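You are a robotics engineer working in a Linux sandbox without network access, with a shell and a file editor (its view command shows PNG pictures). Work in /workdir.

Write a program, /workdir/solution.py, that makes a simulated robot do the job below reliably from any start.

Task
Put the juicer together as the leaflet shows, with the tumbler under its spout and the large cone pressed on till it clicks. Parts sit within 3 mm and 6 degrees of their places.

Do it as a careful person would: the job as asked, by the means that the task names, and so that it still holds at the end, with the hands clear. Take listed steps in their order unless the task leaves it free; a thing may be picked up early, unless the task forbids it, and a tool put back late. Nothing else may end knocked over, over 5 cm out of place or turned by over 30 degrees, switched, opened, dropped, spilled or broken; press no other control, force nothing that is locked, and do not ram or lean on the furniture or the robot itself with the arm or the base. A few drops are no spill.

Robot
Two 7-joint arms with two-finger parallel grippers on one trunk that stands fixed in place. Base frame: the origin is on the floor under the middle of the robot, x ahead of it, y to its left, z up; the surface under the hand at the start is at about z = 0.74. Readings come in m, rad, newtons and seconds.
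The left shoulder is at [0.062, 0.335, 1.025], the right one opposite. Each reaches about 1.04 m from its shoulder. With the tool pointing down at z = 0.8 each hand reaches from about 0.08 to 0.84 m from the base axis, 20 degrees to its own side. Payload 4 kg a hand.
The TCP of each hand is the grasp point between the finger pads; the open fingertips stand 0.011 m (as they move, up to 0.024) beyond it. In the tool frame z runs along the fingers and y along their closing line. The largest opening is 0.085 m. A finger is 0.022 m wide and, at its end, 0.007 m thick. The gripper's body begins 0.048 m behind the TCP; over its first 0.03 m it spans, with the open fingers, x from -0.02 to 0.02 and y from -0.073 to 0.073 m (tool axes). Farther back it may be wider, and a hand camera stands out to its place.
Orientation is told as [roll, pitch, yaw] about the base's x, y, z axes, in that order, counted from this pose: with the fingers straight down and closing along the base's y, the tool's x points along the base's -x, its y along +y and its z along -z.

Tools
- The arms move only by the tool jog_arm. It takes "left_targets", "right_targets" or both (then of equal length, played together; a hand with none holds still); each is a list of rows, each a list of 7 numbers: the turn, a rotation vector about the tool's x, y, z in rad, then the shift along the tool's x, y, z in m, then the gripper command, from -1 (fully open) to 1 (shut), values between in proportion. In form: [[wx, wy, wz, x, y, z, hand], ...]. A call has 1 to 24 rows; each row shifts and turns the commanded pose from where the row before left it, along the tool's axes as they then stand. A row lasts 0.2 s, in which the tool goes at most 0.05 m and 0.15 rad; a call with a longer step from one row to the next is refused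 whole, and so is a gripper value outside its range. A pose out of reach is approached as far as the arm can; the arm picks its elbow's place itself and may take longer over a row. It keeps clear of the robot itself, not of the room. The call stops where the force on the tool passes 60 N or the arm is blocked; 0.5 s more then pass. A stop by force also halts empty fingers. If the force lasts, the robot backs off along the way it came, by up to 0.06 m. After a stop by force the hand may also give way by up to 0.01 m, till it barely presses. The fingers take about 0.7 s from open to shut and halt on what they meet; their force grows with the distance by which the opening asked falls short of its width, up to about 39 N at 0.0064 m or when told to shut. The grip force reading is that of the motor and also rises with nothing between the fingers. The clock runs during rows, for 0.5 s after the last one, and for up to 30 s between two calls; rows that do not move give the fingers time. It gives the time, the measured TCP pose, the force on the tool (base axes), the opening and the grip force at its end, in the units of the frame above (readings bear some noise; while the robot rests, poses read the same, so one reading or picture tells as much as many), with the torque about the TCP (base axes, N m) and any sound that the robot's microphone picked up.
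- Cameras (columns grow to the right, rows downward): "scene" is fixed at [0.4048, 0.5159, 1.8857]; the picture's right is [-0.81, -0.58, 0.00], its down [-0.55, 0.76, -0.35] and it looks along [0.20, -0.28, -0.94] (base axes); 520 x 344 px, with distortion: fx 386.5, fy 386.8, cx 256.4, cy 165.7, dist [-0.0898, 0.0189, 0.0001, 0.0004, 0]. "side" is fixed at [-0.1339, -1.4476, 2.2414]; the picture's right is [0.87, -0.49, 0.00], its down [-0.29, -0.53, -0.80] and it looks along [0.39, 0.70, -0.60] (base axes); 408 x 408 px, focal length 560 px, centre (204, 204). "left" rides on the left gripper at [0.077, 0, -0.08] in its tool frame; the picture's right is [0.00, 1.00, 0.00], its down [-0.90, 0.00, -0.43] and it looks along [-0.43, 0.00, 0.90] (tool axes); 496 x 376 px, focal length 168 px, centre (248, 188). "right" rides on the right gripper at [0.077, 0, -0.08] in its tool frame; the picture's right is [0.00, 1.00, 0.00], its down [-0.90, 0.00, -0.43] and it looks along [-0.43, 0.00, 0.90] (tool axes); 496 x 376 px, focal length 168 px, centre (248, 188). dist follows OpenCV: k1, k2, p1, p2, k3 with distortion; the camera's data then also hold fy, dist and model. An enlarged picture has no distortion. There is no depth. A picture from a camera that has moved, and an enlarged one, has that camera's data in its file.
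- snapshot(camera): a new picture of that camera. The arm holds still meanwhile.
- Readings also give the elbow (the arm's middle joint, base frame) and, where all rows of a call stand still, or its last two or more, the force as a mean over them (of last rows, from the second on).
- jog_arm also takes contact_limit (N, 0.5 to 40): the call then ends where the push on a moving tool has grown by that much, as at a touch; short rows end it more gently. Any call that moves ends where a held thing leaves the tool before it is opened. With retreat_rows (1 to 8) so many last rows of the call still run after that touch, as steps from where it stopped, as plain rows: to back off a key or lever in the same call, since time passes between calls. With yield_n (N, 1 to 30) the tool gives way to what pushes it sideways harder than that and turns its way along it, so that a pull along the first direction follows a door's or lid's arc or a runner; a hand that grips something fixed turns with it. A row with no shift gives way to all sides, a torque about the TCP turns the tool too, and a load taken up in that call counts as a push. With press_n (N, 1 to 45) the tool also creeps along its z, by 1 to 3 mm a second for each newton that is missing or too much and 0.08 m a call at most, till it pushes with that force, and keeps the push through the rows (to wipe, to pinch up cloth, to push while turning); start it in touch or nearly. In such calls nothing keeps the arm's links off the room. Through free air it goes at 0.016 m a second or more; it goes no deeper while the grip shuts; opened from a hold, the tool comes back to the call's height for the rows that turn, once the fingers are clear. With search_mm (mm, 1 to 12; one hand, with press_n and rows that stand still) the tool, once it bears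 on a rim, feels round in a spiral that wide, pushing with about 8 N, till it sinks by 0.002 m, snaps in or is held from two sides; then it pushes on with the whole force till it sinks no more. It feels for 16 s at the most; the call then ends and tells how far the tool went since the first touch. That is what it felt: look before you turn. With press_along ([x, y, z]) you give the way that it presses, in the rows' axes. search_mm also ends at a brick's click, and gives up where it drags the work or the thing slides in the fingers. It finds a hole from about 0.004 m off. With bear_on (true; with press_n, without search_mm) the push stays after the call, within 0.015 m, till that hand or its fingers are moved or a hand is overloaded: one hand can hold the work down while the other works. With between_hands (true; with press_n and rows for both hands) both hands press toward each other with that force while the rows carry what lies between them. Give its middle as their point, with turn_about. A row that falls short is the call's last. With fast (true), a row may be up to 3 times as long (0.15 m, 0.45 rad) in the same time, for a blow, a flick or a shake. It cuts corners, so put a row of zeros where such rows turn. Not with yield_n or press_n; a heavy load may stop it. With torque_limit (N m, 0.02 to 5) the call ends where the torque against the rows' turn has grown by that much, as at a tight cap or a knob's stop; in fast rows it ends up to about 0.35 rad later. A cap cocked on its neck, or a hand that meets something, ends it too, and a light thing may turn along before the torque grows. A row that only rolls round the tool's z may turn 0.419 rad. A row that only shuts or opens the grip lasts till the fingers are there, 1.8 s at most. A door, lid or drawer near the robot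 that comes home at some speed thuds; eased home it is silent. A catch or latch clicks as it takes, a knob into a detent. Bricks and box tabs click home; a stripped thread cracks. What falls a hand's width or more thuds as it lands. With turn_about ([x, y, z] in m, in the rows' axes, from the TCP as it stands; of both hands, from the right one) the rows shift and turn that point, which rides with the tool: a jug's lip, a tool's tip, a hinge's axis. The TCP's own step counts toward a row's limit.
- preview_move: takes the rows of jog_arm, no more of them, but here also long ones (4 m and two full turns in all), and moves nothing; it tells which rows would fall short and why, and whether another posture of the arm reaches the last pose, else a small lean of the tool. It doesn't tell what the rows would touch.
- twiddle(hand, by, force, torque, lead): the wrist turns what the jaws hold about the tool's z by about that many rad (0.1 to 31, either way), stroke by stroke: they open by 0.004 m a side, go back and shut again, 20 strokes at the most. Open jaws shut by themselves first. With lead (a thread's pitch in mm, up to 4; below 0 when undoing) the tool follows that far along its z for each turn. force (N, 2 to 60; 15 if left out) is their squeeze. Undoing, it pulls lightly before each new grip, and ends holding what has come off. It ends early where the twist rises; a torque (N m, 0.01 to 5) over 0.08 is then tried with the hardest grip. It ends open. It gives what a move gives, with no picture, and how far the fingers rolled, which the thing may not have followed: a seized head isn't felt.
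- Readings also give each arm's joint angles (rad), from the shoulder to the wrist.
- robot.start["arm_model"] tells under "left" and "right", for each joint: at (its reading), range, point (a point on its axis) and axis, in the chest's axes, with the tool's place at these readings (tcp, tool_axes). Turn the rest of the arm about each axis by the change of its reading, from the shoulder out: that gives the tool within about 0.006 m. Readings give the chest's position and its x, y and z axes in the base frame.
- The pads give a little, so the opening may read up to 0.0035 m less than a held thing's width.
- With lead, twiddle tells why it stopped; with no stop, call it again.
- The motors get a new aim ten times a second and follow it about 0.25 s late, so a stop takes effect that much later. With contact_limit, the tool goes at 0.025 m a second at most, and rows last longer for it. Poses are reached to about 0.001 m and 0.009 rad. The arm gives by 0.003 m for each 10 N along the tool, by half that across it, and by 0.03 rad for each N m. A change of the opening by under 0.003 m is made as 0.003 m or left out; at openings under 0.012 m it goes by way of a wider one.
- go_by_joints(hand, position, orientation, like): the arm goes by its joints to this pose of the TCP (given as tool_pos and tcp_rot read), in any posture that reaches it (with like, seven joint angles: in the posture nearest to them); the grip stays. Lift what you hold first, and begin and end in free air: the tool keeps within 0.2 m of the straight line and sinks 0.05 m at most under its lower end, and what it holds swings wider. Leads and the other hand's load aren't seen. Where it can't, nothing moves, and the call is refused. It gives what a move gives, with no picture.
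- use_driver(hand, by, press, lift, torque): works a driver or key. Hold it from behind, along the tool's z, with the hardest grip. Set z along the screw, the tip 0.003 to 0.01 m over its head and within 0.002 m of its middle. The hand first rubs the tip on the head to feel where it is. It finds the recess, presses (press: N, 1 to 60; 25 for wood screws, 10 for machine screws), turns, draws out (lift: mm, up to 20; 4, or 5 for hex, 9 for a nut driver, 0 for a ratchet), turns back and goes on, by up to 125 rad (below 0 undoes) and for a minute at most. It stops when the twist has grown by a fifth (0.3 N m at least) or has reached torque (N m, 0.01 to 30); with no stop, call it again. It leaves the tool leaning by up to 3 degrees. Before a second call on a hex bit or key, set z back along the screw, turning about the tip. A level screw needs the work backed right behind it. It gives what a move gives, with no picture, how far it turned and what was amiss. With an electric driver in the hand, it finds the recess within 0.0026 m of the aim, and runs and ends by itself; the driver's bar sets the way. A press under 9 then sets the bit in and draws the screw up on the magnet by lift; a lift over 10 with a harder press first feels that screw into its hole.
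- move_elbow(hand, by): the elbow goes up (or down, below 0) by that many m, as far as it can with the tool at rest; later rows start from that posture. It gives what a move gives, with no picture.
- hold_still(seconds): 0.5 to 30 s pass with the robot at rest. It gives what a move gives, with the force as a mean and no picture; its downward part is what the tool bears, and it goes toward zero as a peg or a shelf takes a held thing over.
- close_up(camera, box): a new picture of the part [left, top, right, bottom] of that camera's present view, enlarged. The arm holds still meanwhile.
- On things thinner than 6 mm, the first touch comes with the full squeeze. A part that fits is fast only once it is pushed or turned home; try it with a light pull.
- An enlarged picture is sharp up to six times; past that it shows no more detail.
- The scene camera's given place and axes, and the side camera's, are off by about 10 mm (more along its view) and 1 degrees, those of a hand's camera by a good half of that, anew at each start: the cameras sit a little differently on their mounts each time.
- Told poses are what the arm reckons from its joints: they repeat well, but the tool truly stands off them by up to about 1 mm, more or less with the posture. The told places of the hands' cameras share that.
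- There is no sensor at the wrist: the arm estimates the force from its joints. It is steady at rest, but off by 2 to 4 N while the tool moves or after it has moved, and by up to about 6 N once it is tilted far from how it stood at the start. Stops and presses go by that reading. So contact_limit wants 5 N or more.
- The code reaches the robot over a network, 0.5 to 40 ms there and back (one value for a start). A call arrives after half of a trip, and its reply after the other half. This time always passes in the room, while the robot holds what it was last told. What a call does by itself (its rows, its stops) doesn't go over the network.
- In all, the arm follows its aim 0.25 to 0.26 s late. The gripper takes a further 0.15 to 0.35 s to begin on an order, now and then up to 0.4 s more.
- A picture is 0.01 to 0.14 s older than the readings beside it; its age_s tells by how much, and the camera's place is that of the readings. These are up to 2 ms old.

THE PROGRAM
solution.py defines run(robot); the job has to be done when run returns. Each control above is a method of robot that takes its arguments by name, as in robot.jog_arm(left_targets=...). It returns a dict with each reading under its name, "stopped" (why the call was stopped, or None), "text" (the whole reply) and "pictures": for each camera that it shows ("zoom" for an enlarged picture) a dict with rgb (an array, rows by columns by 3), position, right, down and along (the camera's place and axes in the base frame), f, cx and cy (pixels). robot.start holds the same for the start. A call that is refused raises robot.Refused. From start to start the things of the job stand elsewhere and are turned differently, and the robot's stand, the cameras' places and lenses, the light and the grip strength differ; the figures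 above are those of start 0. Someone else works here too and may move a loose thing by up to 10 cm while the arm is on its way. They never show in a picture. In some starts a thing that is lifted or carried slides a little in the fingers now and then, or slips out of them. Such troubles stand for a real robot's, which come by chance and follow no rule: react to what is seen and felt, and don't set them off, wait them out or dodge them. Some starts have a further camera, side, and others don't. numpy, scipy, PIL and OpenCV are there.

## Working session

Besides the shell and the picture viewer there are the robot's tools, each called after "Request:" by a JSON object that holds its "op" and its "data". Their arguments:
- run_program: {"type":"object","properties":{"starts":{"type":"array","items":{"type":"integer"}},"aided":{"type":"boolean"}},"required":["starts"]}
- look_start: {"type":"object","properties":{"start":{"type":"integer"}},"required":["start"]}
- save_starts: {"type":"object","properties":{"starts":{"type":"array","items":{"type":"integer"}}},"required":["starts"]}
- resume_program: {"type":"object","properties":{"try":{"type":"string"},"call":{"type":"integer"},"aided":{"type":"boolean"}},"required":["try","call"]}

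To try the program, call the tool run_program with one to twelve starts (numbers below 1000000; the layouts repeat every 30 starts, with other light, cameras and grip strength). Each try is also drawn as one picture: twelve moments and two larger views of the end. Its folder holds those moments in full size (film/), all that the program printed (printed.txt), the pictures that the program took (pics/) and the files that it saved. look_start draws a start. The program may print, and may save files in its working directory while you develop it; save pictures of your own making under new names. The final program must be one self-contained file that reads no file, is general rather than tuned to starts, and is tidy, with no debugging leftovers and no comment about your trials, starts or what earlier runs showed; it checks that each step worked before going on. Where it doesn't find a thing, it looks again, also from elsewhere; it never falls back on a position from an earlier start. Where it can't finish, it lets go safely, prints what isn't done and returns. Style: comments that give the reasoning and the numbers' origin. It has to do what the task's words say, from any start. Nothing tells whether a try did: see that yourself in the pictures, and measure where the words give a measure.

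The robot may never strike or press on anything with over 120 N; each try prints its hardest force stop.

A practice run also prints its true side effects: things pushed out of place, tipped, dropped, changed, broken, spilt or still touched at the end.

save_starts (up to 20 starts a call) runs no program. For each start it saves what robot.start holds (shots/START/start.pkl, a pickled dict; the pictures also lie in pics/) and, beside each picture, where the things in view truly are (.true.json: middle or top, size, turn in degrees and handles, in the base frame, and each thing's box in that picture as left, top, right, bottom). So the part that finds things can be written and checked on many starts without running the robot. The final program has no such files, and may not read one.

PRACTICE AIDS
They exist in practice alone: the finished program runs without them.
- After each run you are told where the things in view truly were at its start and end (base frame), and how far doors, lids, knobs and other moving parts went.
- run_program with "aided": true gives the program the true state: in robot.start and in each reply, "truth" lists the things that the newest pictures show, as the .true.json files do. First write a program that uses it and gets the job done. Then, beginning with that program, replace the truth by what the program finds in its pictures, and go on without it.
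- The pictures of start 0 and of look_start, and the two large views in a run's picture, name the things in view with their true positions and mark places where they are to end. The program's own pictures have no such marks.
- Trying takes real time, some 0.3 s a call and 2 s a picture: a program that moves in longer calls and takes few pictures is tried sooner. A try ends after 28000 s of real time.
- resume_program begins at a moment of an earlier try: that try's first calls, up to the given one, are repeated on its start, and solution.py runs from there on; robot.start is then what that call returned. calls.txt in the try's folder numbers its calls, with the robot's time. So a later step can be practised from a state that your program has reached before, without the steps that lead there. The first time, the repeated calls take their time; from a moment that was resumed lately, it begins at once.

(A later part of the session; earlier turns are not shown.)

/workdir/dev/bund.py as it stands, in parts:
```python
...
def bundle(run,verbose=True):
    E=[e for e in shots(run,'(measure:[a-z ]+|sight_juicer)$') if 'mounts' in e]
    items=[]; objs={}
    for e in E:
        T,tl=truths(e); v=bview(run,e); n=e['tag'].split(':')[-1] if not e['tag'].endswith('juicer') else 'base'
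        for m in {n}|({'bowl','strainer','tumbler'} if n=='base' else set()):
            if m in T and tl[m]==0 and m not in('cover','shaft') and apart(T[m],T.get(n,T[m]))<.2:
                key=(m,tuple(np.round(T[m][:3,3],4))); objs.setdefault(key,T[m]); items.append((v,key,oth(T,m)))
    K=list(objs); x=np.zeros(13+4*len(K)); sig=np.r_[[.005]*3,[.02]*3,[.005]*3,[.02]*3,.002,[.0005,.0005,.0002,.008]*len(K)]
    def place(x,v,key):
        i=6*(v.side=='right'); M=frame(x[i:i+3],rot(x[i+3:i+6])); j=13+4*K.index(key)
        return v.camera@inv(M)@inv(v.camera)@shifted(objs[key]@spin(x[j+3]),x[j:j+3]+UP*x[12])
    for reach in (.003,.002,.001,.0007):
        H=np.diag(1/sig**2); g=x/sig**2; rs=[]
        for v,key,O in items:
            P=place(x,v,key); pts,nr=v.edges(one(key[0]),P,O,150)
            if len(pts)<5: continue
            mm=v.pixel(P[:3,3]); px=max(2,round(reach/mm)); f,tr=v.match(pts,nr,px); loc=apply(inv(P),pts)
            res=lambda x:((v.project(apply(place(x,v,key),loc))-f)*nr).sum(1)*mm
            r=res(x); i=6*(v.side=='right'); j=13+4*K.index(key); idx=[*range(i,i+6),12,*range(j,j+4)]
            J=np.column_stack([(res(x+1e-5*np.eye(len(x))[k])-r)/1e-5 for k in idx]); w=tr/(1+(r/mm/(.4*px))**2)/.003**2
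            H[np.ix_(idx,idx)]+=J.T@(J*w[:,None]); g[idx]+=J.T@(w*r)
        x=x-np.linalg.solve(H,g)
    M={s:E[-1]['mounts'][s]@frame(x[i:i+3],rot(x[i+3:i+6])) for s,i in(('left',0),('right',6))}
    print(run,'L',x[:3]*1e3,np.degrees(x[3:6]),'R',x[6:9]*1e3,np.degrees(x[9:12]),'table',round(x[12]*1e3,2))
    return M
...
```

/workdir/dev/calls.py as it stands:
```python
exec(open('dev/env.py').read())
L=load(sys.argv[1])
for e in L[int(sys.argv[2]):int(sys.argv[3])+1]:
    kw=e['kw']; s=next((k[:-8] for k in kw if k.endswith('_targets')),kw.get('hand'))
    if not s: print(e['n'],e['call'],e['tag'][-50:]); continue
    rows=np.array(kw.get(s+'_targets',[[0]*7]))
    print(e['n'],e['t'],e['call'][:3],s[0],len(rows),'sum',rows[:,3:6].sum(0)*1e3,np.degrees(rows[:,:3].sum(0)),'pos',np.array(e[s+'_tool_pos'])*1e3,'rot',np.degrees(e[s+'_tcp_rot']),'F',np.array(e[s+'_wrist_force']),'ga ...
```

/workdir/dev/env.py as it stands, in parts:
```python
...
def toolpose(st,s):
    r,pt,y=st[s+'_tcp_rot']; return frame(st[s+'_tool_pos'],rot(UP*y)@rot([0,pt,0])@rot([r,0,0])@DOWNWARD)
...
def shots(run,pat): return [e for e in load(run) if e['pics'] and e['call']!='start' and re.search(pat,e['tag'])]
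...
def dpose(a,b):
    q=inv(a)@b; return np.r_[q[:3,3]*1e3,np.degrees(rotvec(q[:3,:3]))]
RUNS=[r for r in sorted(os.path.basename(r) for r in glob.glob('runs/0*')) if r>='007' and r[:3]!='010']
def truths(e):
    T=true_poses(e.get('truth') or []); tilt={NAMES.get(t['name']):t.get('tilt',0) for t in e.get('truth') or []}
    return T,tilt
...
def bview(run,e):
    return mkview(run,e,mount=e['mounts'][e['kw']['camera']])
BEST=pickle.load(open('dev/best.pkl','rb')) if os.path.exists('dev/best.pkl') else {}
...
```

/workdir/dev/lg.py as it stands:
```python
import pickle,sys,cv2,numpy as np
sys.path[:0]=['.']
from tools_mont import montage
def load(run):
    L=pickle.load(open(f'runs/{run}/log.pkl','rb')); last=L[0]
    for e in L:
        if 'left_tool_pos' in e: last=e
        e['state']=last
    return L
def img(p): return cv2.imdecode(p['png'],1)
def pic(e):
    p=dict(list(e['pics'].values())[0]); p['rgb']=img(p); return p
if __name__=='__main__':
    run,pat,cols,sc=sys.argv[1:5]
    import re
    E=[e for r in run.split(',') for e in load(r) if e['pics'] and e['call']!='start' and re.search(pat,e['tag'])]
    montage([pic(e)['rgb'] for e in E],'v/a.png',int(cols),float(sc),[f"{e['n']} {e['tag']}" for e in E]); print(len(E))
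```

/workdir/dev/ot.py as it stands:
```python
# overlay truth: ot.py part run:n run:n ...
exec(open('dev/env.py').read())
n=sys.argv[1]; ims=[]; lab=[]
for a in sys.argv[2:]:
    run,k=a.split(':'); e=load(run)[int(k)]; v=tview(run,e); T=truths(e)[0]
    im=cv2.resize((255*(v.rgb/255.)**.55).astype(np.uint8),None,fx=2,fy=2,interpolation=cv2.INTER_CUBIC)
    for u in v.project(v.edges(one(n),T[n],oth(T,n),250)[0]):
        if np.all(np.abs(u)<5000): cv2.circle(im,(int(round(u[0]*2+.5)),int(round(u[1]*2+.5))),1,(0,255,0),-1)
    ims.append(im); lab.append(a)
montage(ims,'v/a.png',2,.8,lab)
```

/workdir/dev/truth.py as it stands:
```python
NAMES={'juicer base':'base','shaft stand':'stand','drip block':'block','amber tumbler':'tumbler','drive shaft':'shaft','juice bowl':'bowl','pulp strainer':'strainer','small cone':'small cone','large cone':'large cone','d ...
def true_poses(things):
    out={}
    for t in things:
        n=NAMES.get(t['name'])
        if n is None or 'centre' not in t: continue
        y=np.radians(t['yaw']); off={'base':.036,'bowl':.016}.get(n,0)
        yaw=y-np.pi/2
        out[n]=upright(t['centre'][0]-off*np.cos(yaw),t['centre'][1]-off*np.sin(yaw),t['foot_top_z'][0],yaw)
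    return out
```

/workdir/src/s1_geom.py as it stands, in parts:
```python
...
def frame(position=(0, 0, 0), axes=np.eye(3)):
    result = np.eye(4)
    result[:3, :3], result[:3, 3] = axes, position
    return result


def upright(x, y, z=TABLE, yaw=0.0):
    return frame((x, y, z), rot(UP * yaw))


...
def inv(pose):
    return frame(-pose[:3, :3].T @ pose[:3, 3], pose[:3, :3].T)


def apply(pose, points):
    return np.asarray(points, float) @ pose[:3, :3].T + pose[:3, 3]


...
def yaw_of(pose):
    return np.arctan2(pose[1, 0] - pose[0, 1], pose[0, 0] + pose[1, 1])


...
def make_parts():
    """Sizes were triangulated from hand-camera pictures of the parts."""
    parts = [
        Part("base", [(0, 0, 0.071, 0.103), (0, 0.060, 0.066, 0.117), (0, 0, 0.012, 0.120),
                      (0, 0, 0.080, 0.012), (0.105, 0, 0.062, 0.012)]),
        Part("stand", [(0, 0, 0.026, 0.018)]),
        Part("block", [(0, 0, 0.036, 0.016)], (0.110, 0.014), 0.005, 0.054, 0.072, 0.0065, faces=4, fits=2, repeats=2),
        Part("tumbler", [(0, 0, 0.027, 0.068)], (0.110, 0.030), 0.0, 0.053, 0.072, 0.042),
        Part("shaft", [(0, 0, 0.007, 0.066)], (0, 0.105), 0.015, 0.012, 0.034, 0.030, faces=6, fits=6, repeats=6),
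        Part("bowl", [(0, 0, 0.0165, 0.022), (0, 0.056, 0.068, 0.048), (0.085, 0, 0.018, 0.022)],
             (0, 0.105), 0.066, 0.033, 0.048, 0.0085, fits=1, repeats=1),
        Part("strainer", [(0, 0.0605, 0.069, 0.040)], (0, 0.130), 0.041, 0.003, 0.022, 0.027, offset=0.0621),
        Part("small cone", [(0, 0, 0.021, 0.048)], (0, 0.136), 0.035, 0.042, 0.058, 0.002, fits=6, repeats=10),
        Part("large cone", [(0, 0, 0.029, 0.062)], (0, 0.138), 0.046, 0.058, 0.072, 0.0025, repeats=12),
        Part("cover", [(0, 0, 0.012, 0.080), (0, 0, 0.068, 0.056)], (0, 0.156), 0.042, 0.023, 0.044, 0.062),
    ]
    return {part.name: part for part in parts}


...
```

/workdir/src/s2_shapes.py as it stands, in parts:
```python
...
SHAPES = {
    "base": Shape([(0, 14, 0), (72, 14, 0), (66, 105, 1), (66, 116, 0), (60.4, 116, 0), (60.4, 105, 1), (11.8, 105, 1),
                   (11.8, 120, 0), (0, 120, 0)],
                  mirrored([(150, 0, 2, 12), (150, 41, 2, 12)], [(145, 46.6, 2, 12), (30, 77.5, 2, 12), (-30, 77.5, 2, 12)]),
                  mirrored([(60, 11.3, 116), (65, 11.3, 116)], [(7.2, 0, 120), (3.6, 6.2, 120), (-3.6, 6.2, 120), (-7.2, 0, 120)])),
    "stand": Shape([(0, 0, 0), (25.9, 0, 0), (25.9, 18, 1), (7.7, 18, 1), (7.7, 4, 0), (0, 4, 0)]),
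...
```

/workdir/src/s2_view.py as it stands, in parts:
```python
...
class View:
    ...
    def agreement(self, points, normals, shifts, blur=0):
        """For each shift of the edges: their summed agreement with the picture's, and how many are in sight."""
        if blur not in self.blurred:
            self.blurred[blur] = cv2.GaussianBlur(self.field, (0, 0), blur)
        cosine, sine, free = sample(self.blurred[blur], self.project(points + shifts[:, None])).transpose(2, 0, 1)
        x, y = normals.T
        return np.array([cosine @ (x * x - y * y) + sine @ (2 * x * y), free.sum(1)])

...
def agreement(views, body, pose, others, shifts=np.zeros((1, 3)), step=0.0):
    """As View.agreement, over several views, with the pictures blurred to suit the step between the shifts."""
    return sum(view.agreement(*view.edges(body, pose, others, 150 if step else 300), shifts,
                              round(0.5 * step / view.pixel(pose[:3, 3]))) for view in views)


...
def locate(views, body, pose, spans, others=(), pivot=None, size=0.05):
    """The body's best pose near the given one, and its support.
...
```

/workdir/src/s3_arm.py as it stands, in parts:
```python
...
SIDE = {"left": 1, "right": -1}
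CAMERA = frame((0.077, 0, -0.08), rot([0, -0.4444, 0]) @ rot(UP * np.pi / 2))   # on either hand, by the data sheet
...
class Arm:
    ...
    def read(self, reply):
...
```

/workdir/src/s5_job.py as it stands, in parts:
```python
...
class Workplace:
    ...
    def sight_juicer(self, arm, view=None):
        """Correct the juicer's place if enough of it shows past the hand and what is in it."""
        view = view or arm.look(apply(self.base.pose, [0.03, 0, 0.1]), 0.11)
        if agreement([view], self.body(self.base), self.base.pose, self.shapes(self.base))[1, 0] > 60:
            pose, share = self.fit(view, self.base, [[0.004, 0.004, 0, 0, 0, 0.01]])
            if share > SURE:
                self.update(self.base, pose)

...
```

View /workdir/v/a.png

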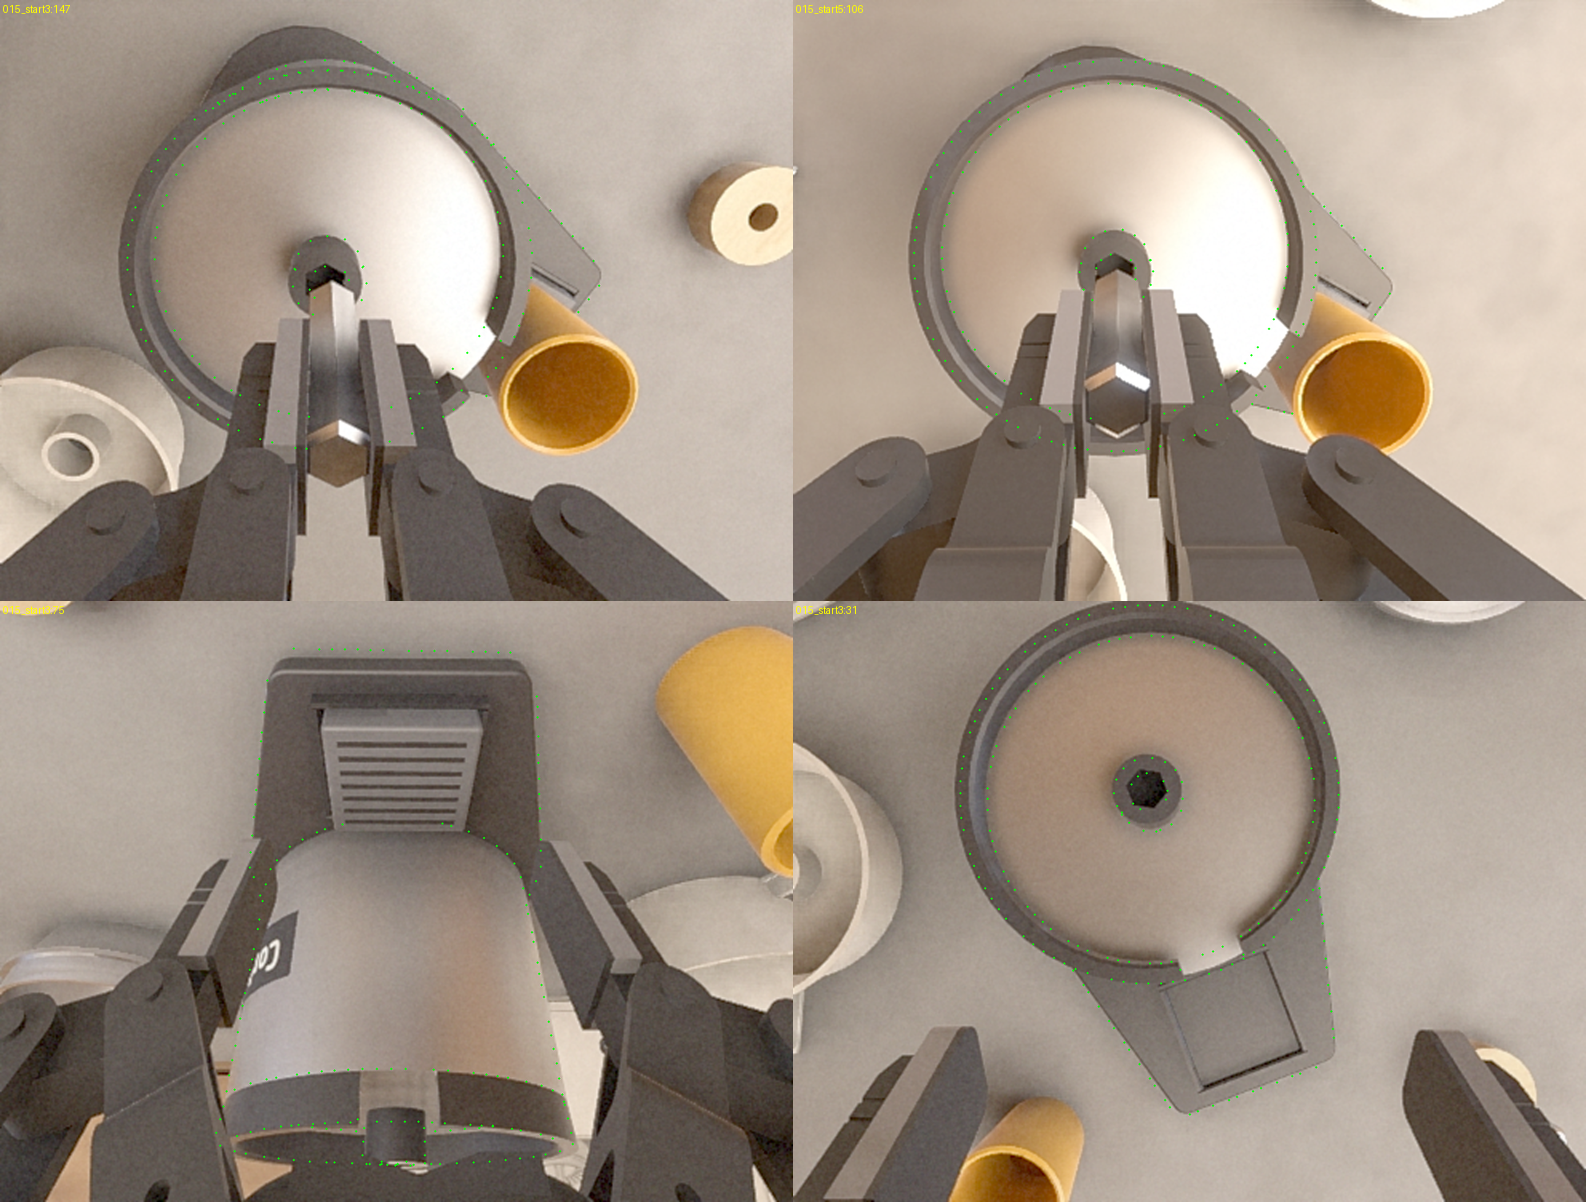

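```bash
cd /workdir && cat > dev/t9.py <<'E'
exec(open('dev/env.py').read())
np.set_printoptions(precision=2)
for run in ['015_start3','015_start5','015_start6']:
  for side in SIDE:
    D=[];N=[]
    for e in shots(run,'.'):
        s=e['kw']['camera']
        if s!=side: continue
        p=list(e['pics'].values())[0]
        C=frame(p['position'],np.array([p['right'],p['down'],p['along']]).T)
        D.append(dpose(toolpose(e['state'],s)@CAMERA,C)); N.append(e['n'])
    D=np.array(D); D-=np.median(D,0); print(run,side,D.std(0),[(n,round(float(np.linalg.norm(d[:3])),1)) for n,d in zip(N,D) if np.linalg.norm(d[:3])>.6])
E
python dev/t9.py; python dev/calls.py 015_start3 143 153 j | cut -c1-220;  python dev/calls.py 015_start3 71 76 j | cut -c1-220
```

```text
015_start3 left [0.20 0.20 0.21 0.08 0.07 0.04] [(188, 0.9)]
015_start3 right [0.21 0.16 0.16 0.08 0.07 0.10] [(278, 0.6), (284, 0.6)]
015_start5 left [0.20 0.17 0.23 0.07 0.07 0.04] [(106, 1.0), (150, 1.5)]
015_start5 right [0.16 0.17 0.16 0.05 0.07 0.04] []
015_start6 left [0.18 0.17 0.23 0.04 0.04 0.04] [(147, 1.0), (305, 0.8), (518, 0.7)]
015_start6 right [0.15 0.21 0.16 0.04 0.05 0.05] [(64, 0.8)]
143 219.8 jog l 6 sum [  5.2   0.0 -29.5] [ 0.0  0.0 -0.0] pos [490.7 -54.9 830.8] rot [  0.2   9.9 124.8] F [-0.1  0.0 -0.8] gap 0.012 {}   [ 0.6  0.7 -0.1  1.5  0.1  0.7  0.2]
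144 close_up /install:shaft/take:shaft/check_hold:shaft
145 224.4 jog l 15 sum [  16.2 -224.2 -100.0] [ 0.2 -0.2 -1.7] pos [672.4  76.4 932.8] rot [  0.1   9.8 126.6] F [-1.2  0.1 -0.5] gap 0.012 {}   [ 0.3  0.8 -0.2  1.0  0.0  1.2  0.5]
146 close_up /install:shaft/seat:shaft/check_hold:shaft
147 close_up /install:shaft/seat:shaft/sight_juicer:shaft
148 225.4 jog l 1 sum [ 0.9 -2.2  0.1] [-0.0 -0.0  0.1] pos [674.4  77.2 931.8] rot [  0.1   9.7 126.6] F [-1.7 -0.4 -0.6] gap 0.012 {}   [ 0.3  0.8 -0.2  0.9  0.0  1.2  0.5]
149 226.2 jog l 1 sum [-0.3 -0.7  0.3] [-0.1  0.1  0.2] pos [675.0  77.9 932.0] rot [  0.1   9.8 126.6] F [-1.8 -0.4 -0.7] gap 0.012 {}   [ 0.3  0.9 -0.2  0.9  0.0  1.2  0.5]
150 226.9 jog l 1 sum [-0.1  0.2  0.5] [-0.0 -0.0  0.2] pos [674.9  77.7 931.6] rot [  0.1   9.8 126.1] F [-1.5 -0.1 -0.8] gap 0.012 {}   [ 0.3  0.9 -0.2  0.9  0.0  1.2  0.6]
151 227.6 jog l 1 sum [-0.2 -0.0  0.1] [ 0.1  0.0 -0.3] pos [674.8  77.6 931.6] rot [  0.1   9.7 126.1] F [-1.7 -0.2 -0.9] gap 0.012 {}   [ 0.3  0.9 -0.2  0.9  0.0  1.2  0.6]
152 229.9 jog l 15 sum [-7.1 -0.1 41.4] [0.0 0.0 0.0] pos [674.4  78.1 914.0] rot [  0.1   9.6 126.2] F [-2.7  1.7  2.7] gap 0.012 {'contact_limit': 8} stopped in row 9 (left hand): the force on the tool changed by as mu
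153 231.0 jog l 2 sum [ 1.2  0.1 -3.9] [ 1.4  0.2 -8.1] pos [674.9  77.3 917.9] rot [  0.3  10.0 134.4] F [-2.2 -0.4 -1.0] gap 0.012 {}   [ 0.3  0.8 -0.1  1.0  0.0  1.1  0.4]
71 133.1 jog l 24 sum [ 7.7 53.6 79.2] [ -7.3  -5.2 159.8] pos [549.7  63.4 845.2] rot [  0.1 -14.7   6.4] F [-0.5 -1.3  0.4] gap 0.0853 {}   [ 0.0  0.9 -1.0  1.6  1.1  1.1  1.6]
72 134.5 jog l 1 sum [ 5.0  0.0 18.7] [-0.0  0.0  0.1] pos [550.1  63.1 825.8] rot [  0.1 -14.8   6.5] F [-1.1  0.4 -0.3] gap 0.0853 {}   [ 0.1  0.9 -1.0  1.6  1.2  1.0  1.6]
73 135.7 jog l 1 sum [0.0 0.0 0.0] [0.0 0.0 0.0] pos [550.1  63.1 825.7] rot [  0.1 -14.8   6.5] F [-1.0  0.2 -0.4] gap 0.0723 {}   [ 0.1  0.9 -1.0  1.6  1.2  1.0  1.6]
74 close_up /install:block/take:block/measure:block
75 close_up nstall:block/take:block/measure:block/sight_juicer
76 136.8 jog l 2 sum [-1.8 -0.1 25.0] [ 0.0 -0.0 -0.0] pos [558.8  63.7 802.4] rot [  0.1 -14.8   6.5] F [-1.0 -0.7  0.9] gap 0.0723 {}   [ 0.1  1.0 -0.9  1.6  1.2  1.0  1.6]
```

```bash
cd /workdir && cat > dev/tr.sh <<'E'
#!/bin/bash
sed -E 's/ +/ /g; s/\[ /[/g' /workdir/runs/$1/trace.txt | awk -v a=$2 -v b=$3 '$1>=a && $1<=b' | cut -c1-${4:-115}
E
chmod +x dev/tr.sh; dev/tr.sh 015_start3 132 173; echo; python dev/calls.py 015_start6 148 182 | grep -E "contact|press" | cut -c1-150; dev/tr.sh 015_start6 182 206; python dev/sum.py 015_start6 60 | tail -34 | cut -c1-100 | grep -v "bowl. lower"
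```

```text
 134 209.8 fit measure shaft 0.71 tilt 0.0/0 err [1.1 0.3 0.0] yaw -0.2 moved [0.7 0.6 0.0]
 134 209.8 misfit 74.70 
 134 209.8 take left lean 10
 137 213.3 fit measure shaft 0.73 tilt 0.0/0 err [0.7 0.4 0.0] yaw -0.2 moved [-0.4 0.1 0.0]
 141 216.9 fit measure shaft 0.77 tilt 0.0/0 err [0.8 0.5 0.0] yaw -0.2 moved [0.1 0.1 0.0]
 144 219.8 fit check_hold shaft 0.54 tilt 0.2/0 err [0.7 0.6 0.3] yaw -0.2 moved [0.1 -0.0 0.0]
 144 219.8 take gap 12.0
 144 219.8 seat 
 146 224.4 fit check_hold shaft 0.58 tilt 0.1/0 err [1.5 1.0 0.3] yaw 0.7 moved [0.1 -0.0 0.0]
 147 224.4 fit sight_juicer base 0.57 tilt 0.0/0 err [3.2 0.3 0.0] yaw 0.5 moved [2.4 0.6 0.0]
 147 224.4 work_in TRUE rel [1.0 1.7 136.0] yaw 0 tilt 0
 152 229.9 lower 12.5 F [-2.7 1.7 2.7]
 154 232.3 lower 14.6 F [-1.7 -0.2 1.0]
 159 237.1 lower 12.4 F [-1.1 -0.4 0.2]
 164 241.8 lower 12.7 F [-3.9 -0.5 2.3]
 165 244.8 STOP stopped in row 3 (left hand): it sank and bears again, or is held from two sides; the commanded pos
 165 244.8 work_in [-1.5 0.5 0.0]
 169 250.2 examine shaft
 172 252.4 fit sight_juicer base 0.62 tilt 0.0/0 err [1.5 -0.2 0.0] yaw 0.4 moved [-1.7 -0.5 0.0]
 172 252.4 fit measure shaft 0.73 tilt 0.0/0 err [1.6 0.2 0.0] yaw 0.3 moved [-1.3 -0.1 0.0]
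 172 252.4 misfit 0.17 TRUE rel [-0.2 -0.2 105.0] yaw 0 tilt 0
 172 252.4 install ======== bowl
 172 252.4 examine bowl

149 225.3 jog l 24 sum [-24.7  -0.2  67.6] [-0.0  0.0 -0.0] pos [751.6 102.4 889.3] rot [  0.2  19.9 156.4] F [-0.8 -2.5 -2.0] gap 0.0312 {'contact_li
150 226.8 jog l 7 sum [-7.2 -0.1 19.7] [0.0 0.0 0.0] pos [751.2 102.3 886.9] rot [  0.6  20.2 157.3] F [ 0.4 -2.9 -2.6] gap 0.0312 {'contact_limit': 8
155 231.4 jog l 8 sum [-7.9 -0.1 21.7] [0.0 0.0 0.0] pos [750.8 101.8 888.1] rot [  0.2  20.2 159.0] F [ 1.6 -4.7 -3.8] gap 0.0307 {'contact_limit': 8
160 235.8 jog l 9 sum [-8.3 -0.1 22.8] [-0.0  0.0 -0.0] pos [751.3 104.5 891.8] rot [  0.1  20.2 153.7] F [-0.5 -4.3 -4.3] gap 0.0312 {'contact_limit'
165 240.3 jog l 10 sum [-9.6 -0.1 26.3] [ 0.0 -0.0 -0.0] pos [751.5 102.4 895.5] rot [  0.0  20.0 161.0] F [ 0.7 -3.7 -1.3] gap 0.0307 {'contact_limit
168 243.7 jog l 11 sum [-10.9  -0.1  29.8] [0.0 0.0 0.0] pos [749.8 102.8 895.5] rot [  0.0  20.1 151.2] F [ 2.3 -2.2 -2.0] gap 0.0307 {'contact_limit
173 248.1 jog l 11 sum [-10.9  -0.1  29.8] [-0.0  0.0 -0.0] pos [751.0 102.7 895.5] rot [  0.2  20.5 156.0] F [ 0.9 -1.1 -2.1] gap 0.0307 {'contact_li
174 254.0 jog l 3 sum [0.0 0.0 0.0] [0.0 0.0 0.0] pos [752.1 105.8 885.1] rot [  1.1  19.3 156.4] F [ 1.2 -2.1  1.2] gap 0.0305 {'press_n': 10, 'searc
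179 258.3 jog l 8 sum [-7.3 -0.1 20.0] [0.0 0.0 0.0] pos [751.8 104.5 887.0] rot [  0.2  20.4 158.9] F [ 1.8 -1.5 -0.3] gap 0.0305 {'contact_limit': 8
180 266.2 jog l 3 sum [0.0 0.0 0.0] [0.0 0.0 0.0] pos [749.7 105.9 879.6] rot [  0.0  22.6 159.1] F [ 1.8 -1.9  0.1] gap 0.0305 {'press_n': 10, 'searc
 184 271.3 examine bowl
 186 272.2 fit sight_juicer base 0.31 tilt 0.0/0 err [1.8 -2.0 0.0] yaw 4.2 moved [0.8 4.6 0.0]
 186 272.2 fit measure bowl 0.75 tilt 0.0/0 err [0.0 0.2 0.0] yaw -0.2 moved [-0.7 3.4 0.0]
 186 272.2 misfit 1.15 TRUE rel [0.0 0.7 105.0] yaw 0 tilt 0
 186 272.2 take left lean 20
 189 275.6 fit measure bowl 0.74 tilt 0.0/0 err [-0.2 0.4 0.0] yaw -0.2 moved [-0.2 0.2 0.0]
 195 280.9 fit measure bowl 0.68 tilt 0.0/0 err [-0.5 0.4 0.0] yaw -0.2 moved [-0.3 0.0 0.0]
 198 287.1 fit check_hold bowl 0.66 tilt 0.1/0 err [-0.2 0.3 -0.0] yaw 0.8 moved [0.1 -0.0 0.0]
 198 287.1 take gap 31.7
 198 287.1 seat 
 200 288.5 fit check_hold bowl 0.67 tilt 0.5/0 err [-0.3 -0.1 0.4] yaw 1.1 moved [0.0 0.0 0.0]
 201 288.5 work_in TRUE rel [-1.8 4.9 185.0] yaw 3 tilt 0
 204 295.9 lower 15.0 F [-0.2 -3.8 -1.0]
 206 298.2 lower 14.9 F [0.8 -2.7 -1.8]
   224 [bowl] STOP stopped in row 3 (left hand): it sank and bears again, or is held from two sides;
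   235 sight_juicer base 0.28 tilt 0.0/0 err [ 0.7 -3.6 0.0] yaw 4.3
   235 [bowl] misfit 0.92 TRUE rel [ -1.0 1.0 105.0] yaw -1 tilt 0
   278 [bowl] STOP stopped in row 3 (left hand): it sank and bears again, or is held from two sides;
   284 [bowl] STOP stopped in row 3 (left hand): it sank and bears again, or is held from two sides;
   290 sight_juicer base 0.30 tilt 0.0/0 err [ 0.4 -3.0 0.0] yaw 4.0
   290 [bowl] misfit 1.10 TRUE rel [ 0.0 1.0 105.0] yaw -1 tilt 0
   336 [bowl] STOP stopped in row 3 (left hand): it sank and bears again, or is held from two sides;
   347 sight_juicer base 0.34 tilt 0.0/0 err [ 0.5 -3.1 0.0] yaw 3.8
   347 [bowl] misfit 0.86 TRUE rel [ -1.0 1.7 105.0] yaw 0 tilt 0
   353 measure base 0.62 tilt 0.0/0 err [ 0.2 -3.0 0.0] yaw -1.0
   384 measure base 0.47 tilt 0.0/0 err [ 0.3 -3.0 0.0] yaw -1.0
   454 [small cone] STOP stopped in row 3 (left hand): it sank and bears again, or is held from two 
   461 [small cone] misfit 0.71 TRUE rel [ -1.0 0.3 136.0] yaw -1 tilt 0
   571 check_hold cover 0.70 tilt 0.8/4 err [-1.6 1.1 -0.9]
   585 measure cover 0.78 tilt 0.4/0 err [ 0.1 0.5 -3.1]
```

```bash
cd /workdir && cat > dev/t12.py <<'E'
exec(open('dev/env.py').read())
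def told(e):
    p=list(e['pics'].values())[0]; U,_,Vt=np.linalg.svd(np.array([p['right'],p['down'],p['along']]).T); return frame(p['position'],U@Vt)
def grounded(v,pose0,pose,pt):
    q=apply(pose,pt); eye=v.camera[:3,3]; z=apply(pose0,pt)[2]; q=eye+(q-eye)*(z-eye[2])/(q[2]-eye[2])
    return upright(*q,yaw_of(pose))@frame(-np.array(pt))
R={}
for run in [r for r in RUNS if r[:3] in('014','015') and (r,'left') in BEST]:
    L=load(run); E=shots(run,'(sight_juicer[:a-z ]*|measure:base)$')
    off={s:np.median([inv(toolpose(e['state'],s))@told(e) for e in shots(run,'.') if e['kw']['camera']==s],0) for s in SIDE}
    for e in E:
        if run.endswith('6') and e['n']>148: break
        v=bview(run,e); T,tl=truths(e); B=e['belief']
        if 'base' not in T: continue
        part=(re.findall('install:([a-z ]+)',e['tag'])+['block'])[0]
        kind=part+(' hover' if '/seat:' in e['tag'] else ' top' if e['tag'].endswith('base') else ' after')
        order=['block','tumbler','shaft','bowl','strainer','small cone','large cone','cover']; G=['base']+order[:order.index(part)]
        body=[(SHAPES[m],inv(B['base'])@B[m]) for m in G]; O=[(SHAPES[m],p) for m,p in T.items() if m not in G]
        if agreement([v],body,T['base'],O)[1,0]<60: continue
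        pt=[.11,0,.016] if part in('block','tumbler') else [0,0,.12 if part in('shaft','bowl') else .15]
        piv=T['base']@frame(pt); out=[]
        for mode in range(4):
            if mode==1: v.camera=told(e)@inv(off[v.side])@e['mounts'][v.side]
            sp=[.004,.004,0,0,0,.01] if mode<2 else [.004,.004,.001,0,0,.01] if mode==2 else [.004,.004,.001,.005,.005,.01]
            Q,sc=locate([v],body,T['base'],sp,O,piv,.08)
            Q=grounded(v,T['base'],Q,pt); out+=[*((apply(Q,pt)-apply(T['base'],pt))[:2]*1e3)]
        R.setdefault((run,v.side),[]).append((kind,e['n'],out))
K={}
for k,l in R.items():
    m=np.median([o for _,_,o in l],0)
    for kind,n,o in l: K.setdefault(kind,[]).append(np.linalg.norm((np.array(o)-m).reshape(-1,2),axis=1))
    if k==('015_start3','left'):
        for x in l: print(x[0],x[1],np.array(x[2]))
np.set_printoptions(precision=2)
for k,a in sorted(K.items()): a=np.array(a); print(f'{k:18}',len(a),np.sqrt((a**2).mean(0)),a.max(0))
E
python dev/t12.py
```

```text
block top 31 [ 1.6 -0.6  1.7 -0.6  1.0 -0.6  1.3 -0.6]
block top 70 [ 1.2 -0.7  1.7 -0.7  1.1 -0.7  1.4 -0.7]
block after 75 [ 3.0 -0.2  3.5 -0.4  3.5 -0.4  3.5 -0.4]
block after 100 [ 3.0 -0.4  3.3 -0.3  3.3 -0.3  3.3 -0.3]
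tumbler hover 117 [-0.0  0.4 -0.5  0.7 -0.1  1.0  0.3  1.1]
tumbler after 129 [ 0.8 -0.7  0.9 -0.7  0.5 -0.5  0.9 -0.6]
shaft hover 147 [2.4 0.1 1.9 0.2 1.8 0.6 1.7 0.7]
shaft after 172 [1.2 0.0 1.6 0.0 1.6 0.3 1.6 0.3]
small cone top 234 [1.3 0.8 1.2 1.2 1.0 1.1 1.1 1.2]
small cone hover 250 [0.8 0.8 0.8 0.5 0.6 0.7 0.6 0.7]
small cone after 262 [0.4 0.3 0.9 0.3 0.9 0.3 0.9 0.3]
cover top 317 [ 0.7 -0.7  1.0 -0.9  1.3 -0.8  1.3 -0.8]
block after        8 [1.68 1.82 1.85 1.77] [2.00 2.43 2.54 2.56]
block hover        3 [0.93 0.89 0.86 0.72] [1.41 1.30 1.20 0.89]
block top          11 [0.57 0.67 0.65 0.67] [1.07 1.10 1.11 1.21]
bowl top           2 [0.37 0.46 0.40 0.42] [0.52 0.65 0.57 0.59]
cover top          4 [1.16 1.04 1.09 1.11] [2.06 1.73 1.88 1.93]
large cone after   4 [0.39 0.40 0.50 0.53] [0.58 0.62 0.74 0.76]
large cone top     3 [0.54 0.33 0.51 0.59] [0.73 0.40 0.74 0.76]
shaft after        6 [0.48 0.55 0.53 0.47] [0.84 1.12 0.96 0.89]
shaft hover        6 [1.15 1.00 0.77 0.72] [1.60 1.51 1.12 1.01]
shaft top          2 [0.47 0.54 0.35 0.36] [0.49 0.63 0.48 0.48]
small cone after   4 [0.52 0.44 0.30 0.31] [0.88 0.69 0.43 0.48]
small cone hover   1 [0.96 0.92 0.84 0.96] [0.96 0.92 0.84 0.96]
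small cone top     1 [0.90 1.33 1.14 1.21] [0.90 1.33 1.14 1.21]
strainer top       2 [0.25 0.41 0.38 0.38] [0.30 0.51 0.46 0.49]
tumbler after      8 [0.58 0.70 0.56 0.47] [1.30 1.72 1.32 1.00]
tumbler hover      5 [0.73 1.04 0.81 0.83] [1.33 2.08 1.57 1.49]
tumbler top        1 [1.43 1.33 1.47 1.46] [1.43 1.33 1.47 1.46]
```

```bash
cd /workdir && for r in 015_start3 015_start1 015_start5 015_start6; do dev/tr.sh $r 45 101 | grep -E "sight|measure block|misfit [01]" | cut -c1-80; done; python dev/ot.py base 015_start3:52 015_start1:64 015_start6:51 015_start3:37
```

```text
 52 97.8 fit sight_juicer base 0.47 tilt 0.0/0 err [-1.7 0.2 0.0] yaw 0.2 moved 
 65 115.1 fit sight_juicer base 0.72 tilt 0.0/0 err [1.3 0.0 0.0] yaw 0.4 moved 
 65 115.1 fit measure block 0.89 tilt 0.0/0 err [-0.5 0.2 0.0] yaw 0.4 moved [0.
 65 115.1 misfit 0.75 TRUE rel [110.4 0.2 14.0] yaw 0 tilt 0
 75 135.7 fit sight_juicer base 0.72 tilt 0.0/0 err [2.9 0.8 0.0] yaw 0.9 moved 
 75 135.7 fit measure block 0.86 tilt 0.0/0 err [1.4 0.4 0.0] yaw 0.4 moved [1.9
 82 140.4 fit measure block 0.78 tilt 0.0/0 err [1.3 0.3 0.0] yaw 0.4 moved [-0.
 100 158.2 fit sight_juicer base 0.69 tilt 0.0/0 err [3.0 0.2 0.0] yaw 0.5 moved
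 100 158.2 fit measure block 0.88 tilt 0.0/0 err [1.9 0.3 0.0] yaw -0.1 moved [-
 100 158.2 misfit 0.25 TRUE rel [109.4 0.3 14.0] yaw 1 tilt 0
 51 93.9 fit sight_juicer base 0.61 tilt 0.0/0 err [-1.1 0.6 0.0] yaw 0.2 moved 
 64 111.3 fit sight_juicer base 0.75 tilt 0.0/0 err [1.5 0.5 -0.0] yaw 0.4 moved
 64 111.3 fit measure block 0.88 tilt 0.0/0 err [0.5 0.5 0.0] yaw 0.1 moved [0.6
 64 111.3 misfit 0.68 TRUE rel [111.0 0.3 14.0] yaw 180 tilt 0
 97 151.3 fit sight_juicer base 0.81 tilt 0.0/0 err [-0.9 0.1 -0.0] yaw 0.2 move
 97 151.3 misfit 1.28 TRUE rel [107.0 0.2 30.0] yaw -44 tilt 0
 101 154.3 fit sight_juicer base 0.68 tilt 0.0/0 err [-0.7 -0.0 -0.0] yaw 0.2 mo
 45 92.8 fit measure block 0.91 tilt 0.0/0 err [-0.4 -0.0 0.0] yaw -0.0 moved [-
 61 110.8 fit sight_juicer base 0.81 tilt 0.0/0 err [1.6 -0.2 0.0] yaw -0.5 move
 61 110.8 fit measure block 0.84 tilt 0.0/0 err [0.2 -0.0 0.0] yaw -0.1 moved [0
 61 110.8 misfit 0.48 TRUE rel [110.0 -0.9 14.0] yaw 0 tilt 0
 78 133.2 fit sight_juicer base 0.56 tilt 0.0/0 err [-1.2 0.9 0.0] yaw -0.3 move
 90 145.5 fit sight_juicer base 0.82 tilt 0.0/0 err [-1.7 -0.2 0.0] yaw -0.3 mov
 90 145.5 misfit 0.21 TRUE rel [110.0 -0.9 30.0] yaw 140 tilt 0
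 94 151.0 misfit 107.27 
 45 90.2 fit measure block 0.85 tilt 0.0/0 err [-0.6 -0.2 0.0] yaw -0.4 moved [-
 51 98.4 fit sight_juicer base 0.42 tilt 0.0/0 err [-1.8 -0.0 0.0] yaw 0.3 moved
 64 115.8 fit sight_juicer base 0.57 tilt 0.0/0 err [0.6 -0.1 0.0] yaw 0.1 moved
 64 115.8 fit measure block 0.89 tilt 0.0/0 err [0.3 -0.1 0.0] yaw 0.3 moved [0.
 64 115.8 misfit 0.58 TRUE rel [111.4 0.1 14.0] yaw -180 tilt 0
 67 125.4 misfit 126.17 
 83 144.3 fit sight_juicer base 0.59 tilt 0.0/0 err [-1.3 -0.2 0.0] yaw 0.2 move
 95 156.5 fit sight_juicer base 0.71 tilt 0.0/0 err [-1.1 -0.1 0.0] yaw 0.2 move
 95 156.5 misfit 0.51 TRUE rel [112.5 1.0 30.0] yaw 126 tilt 0
```

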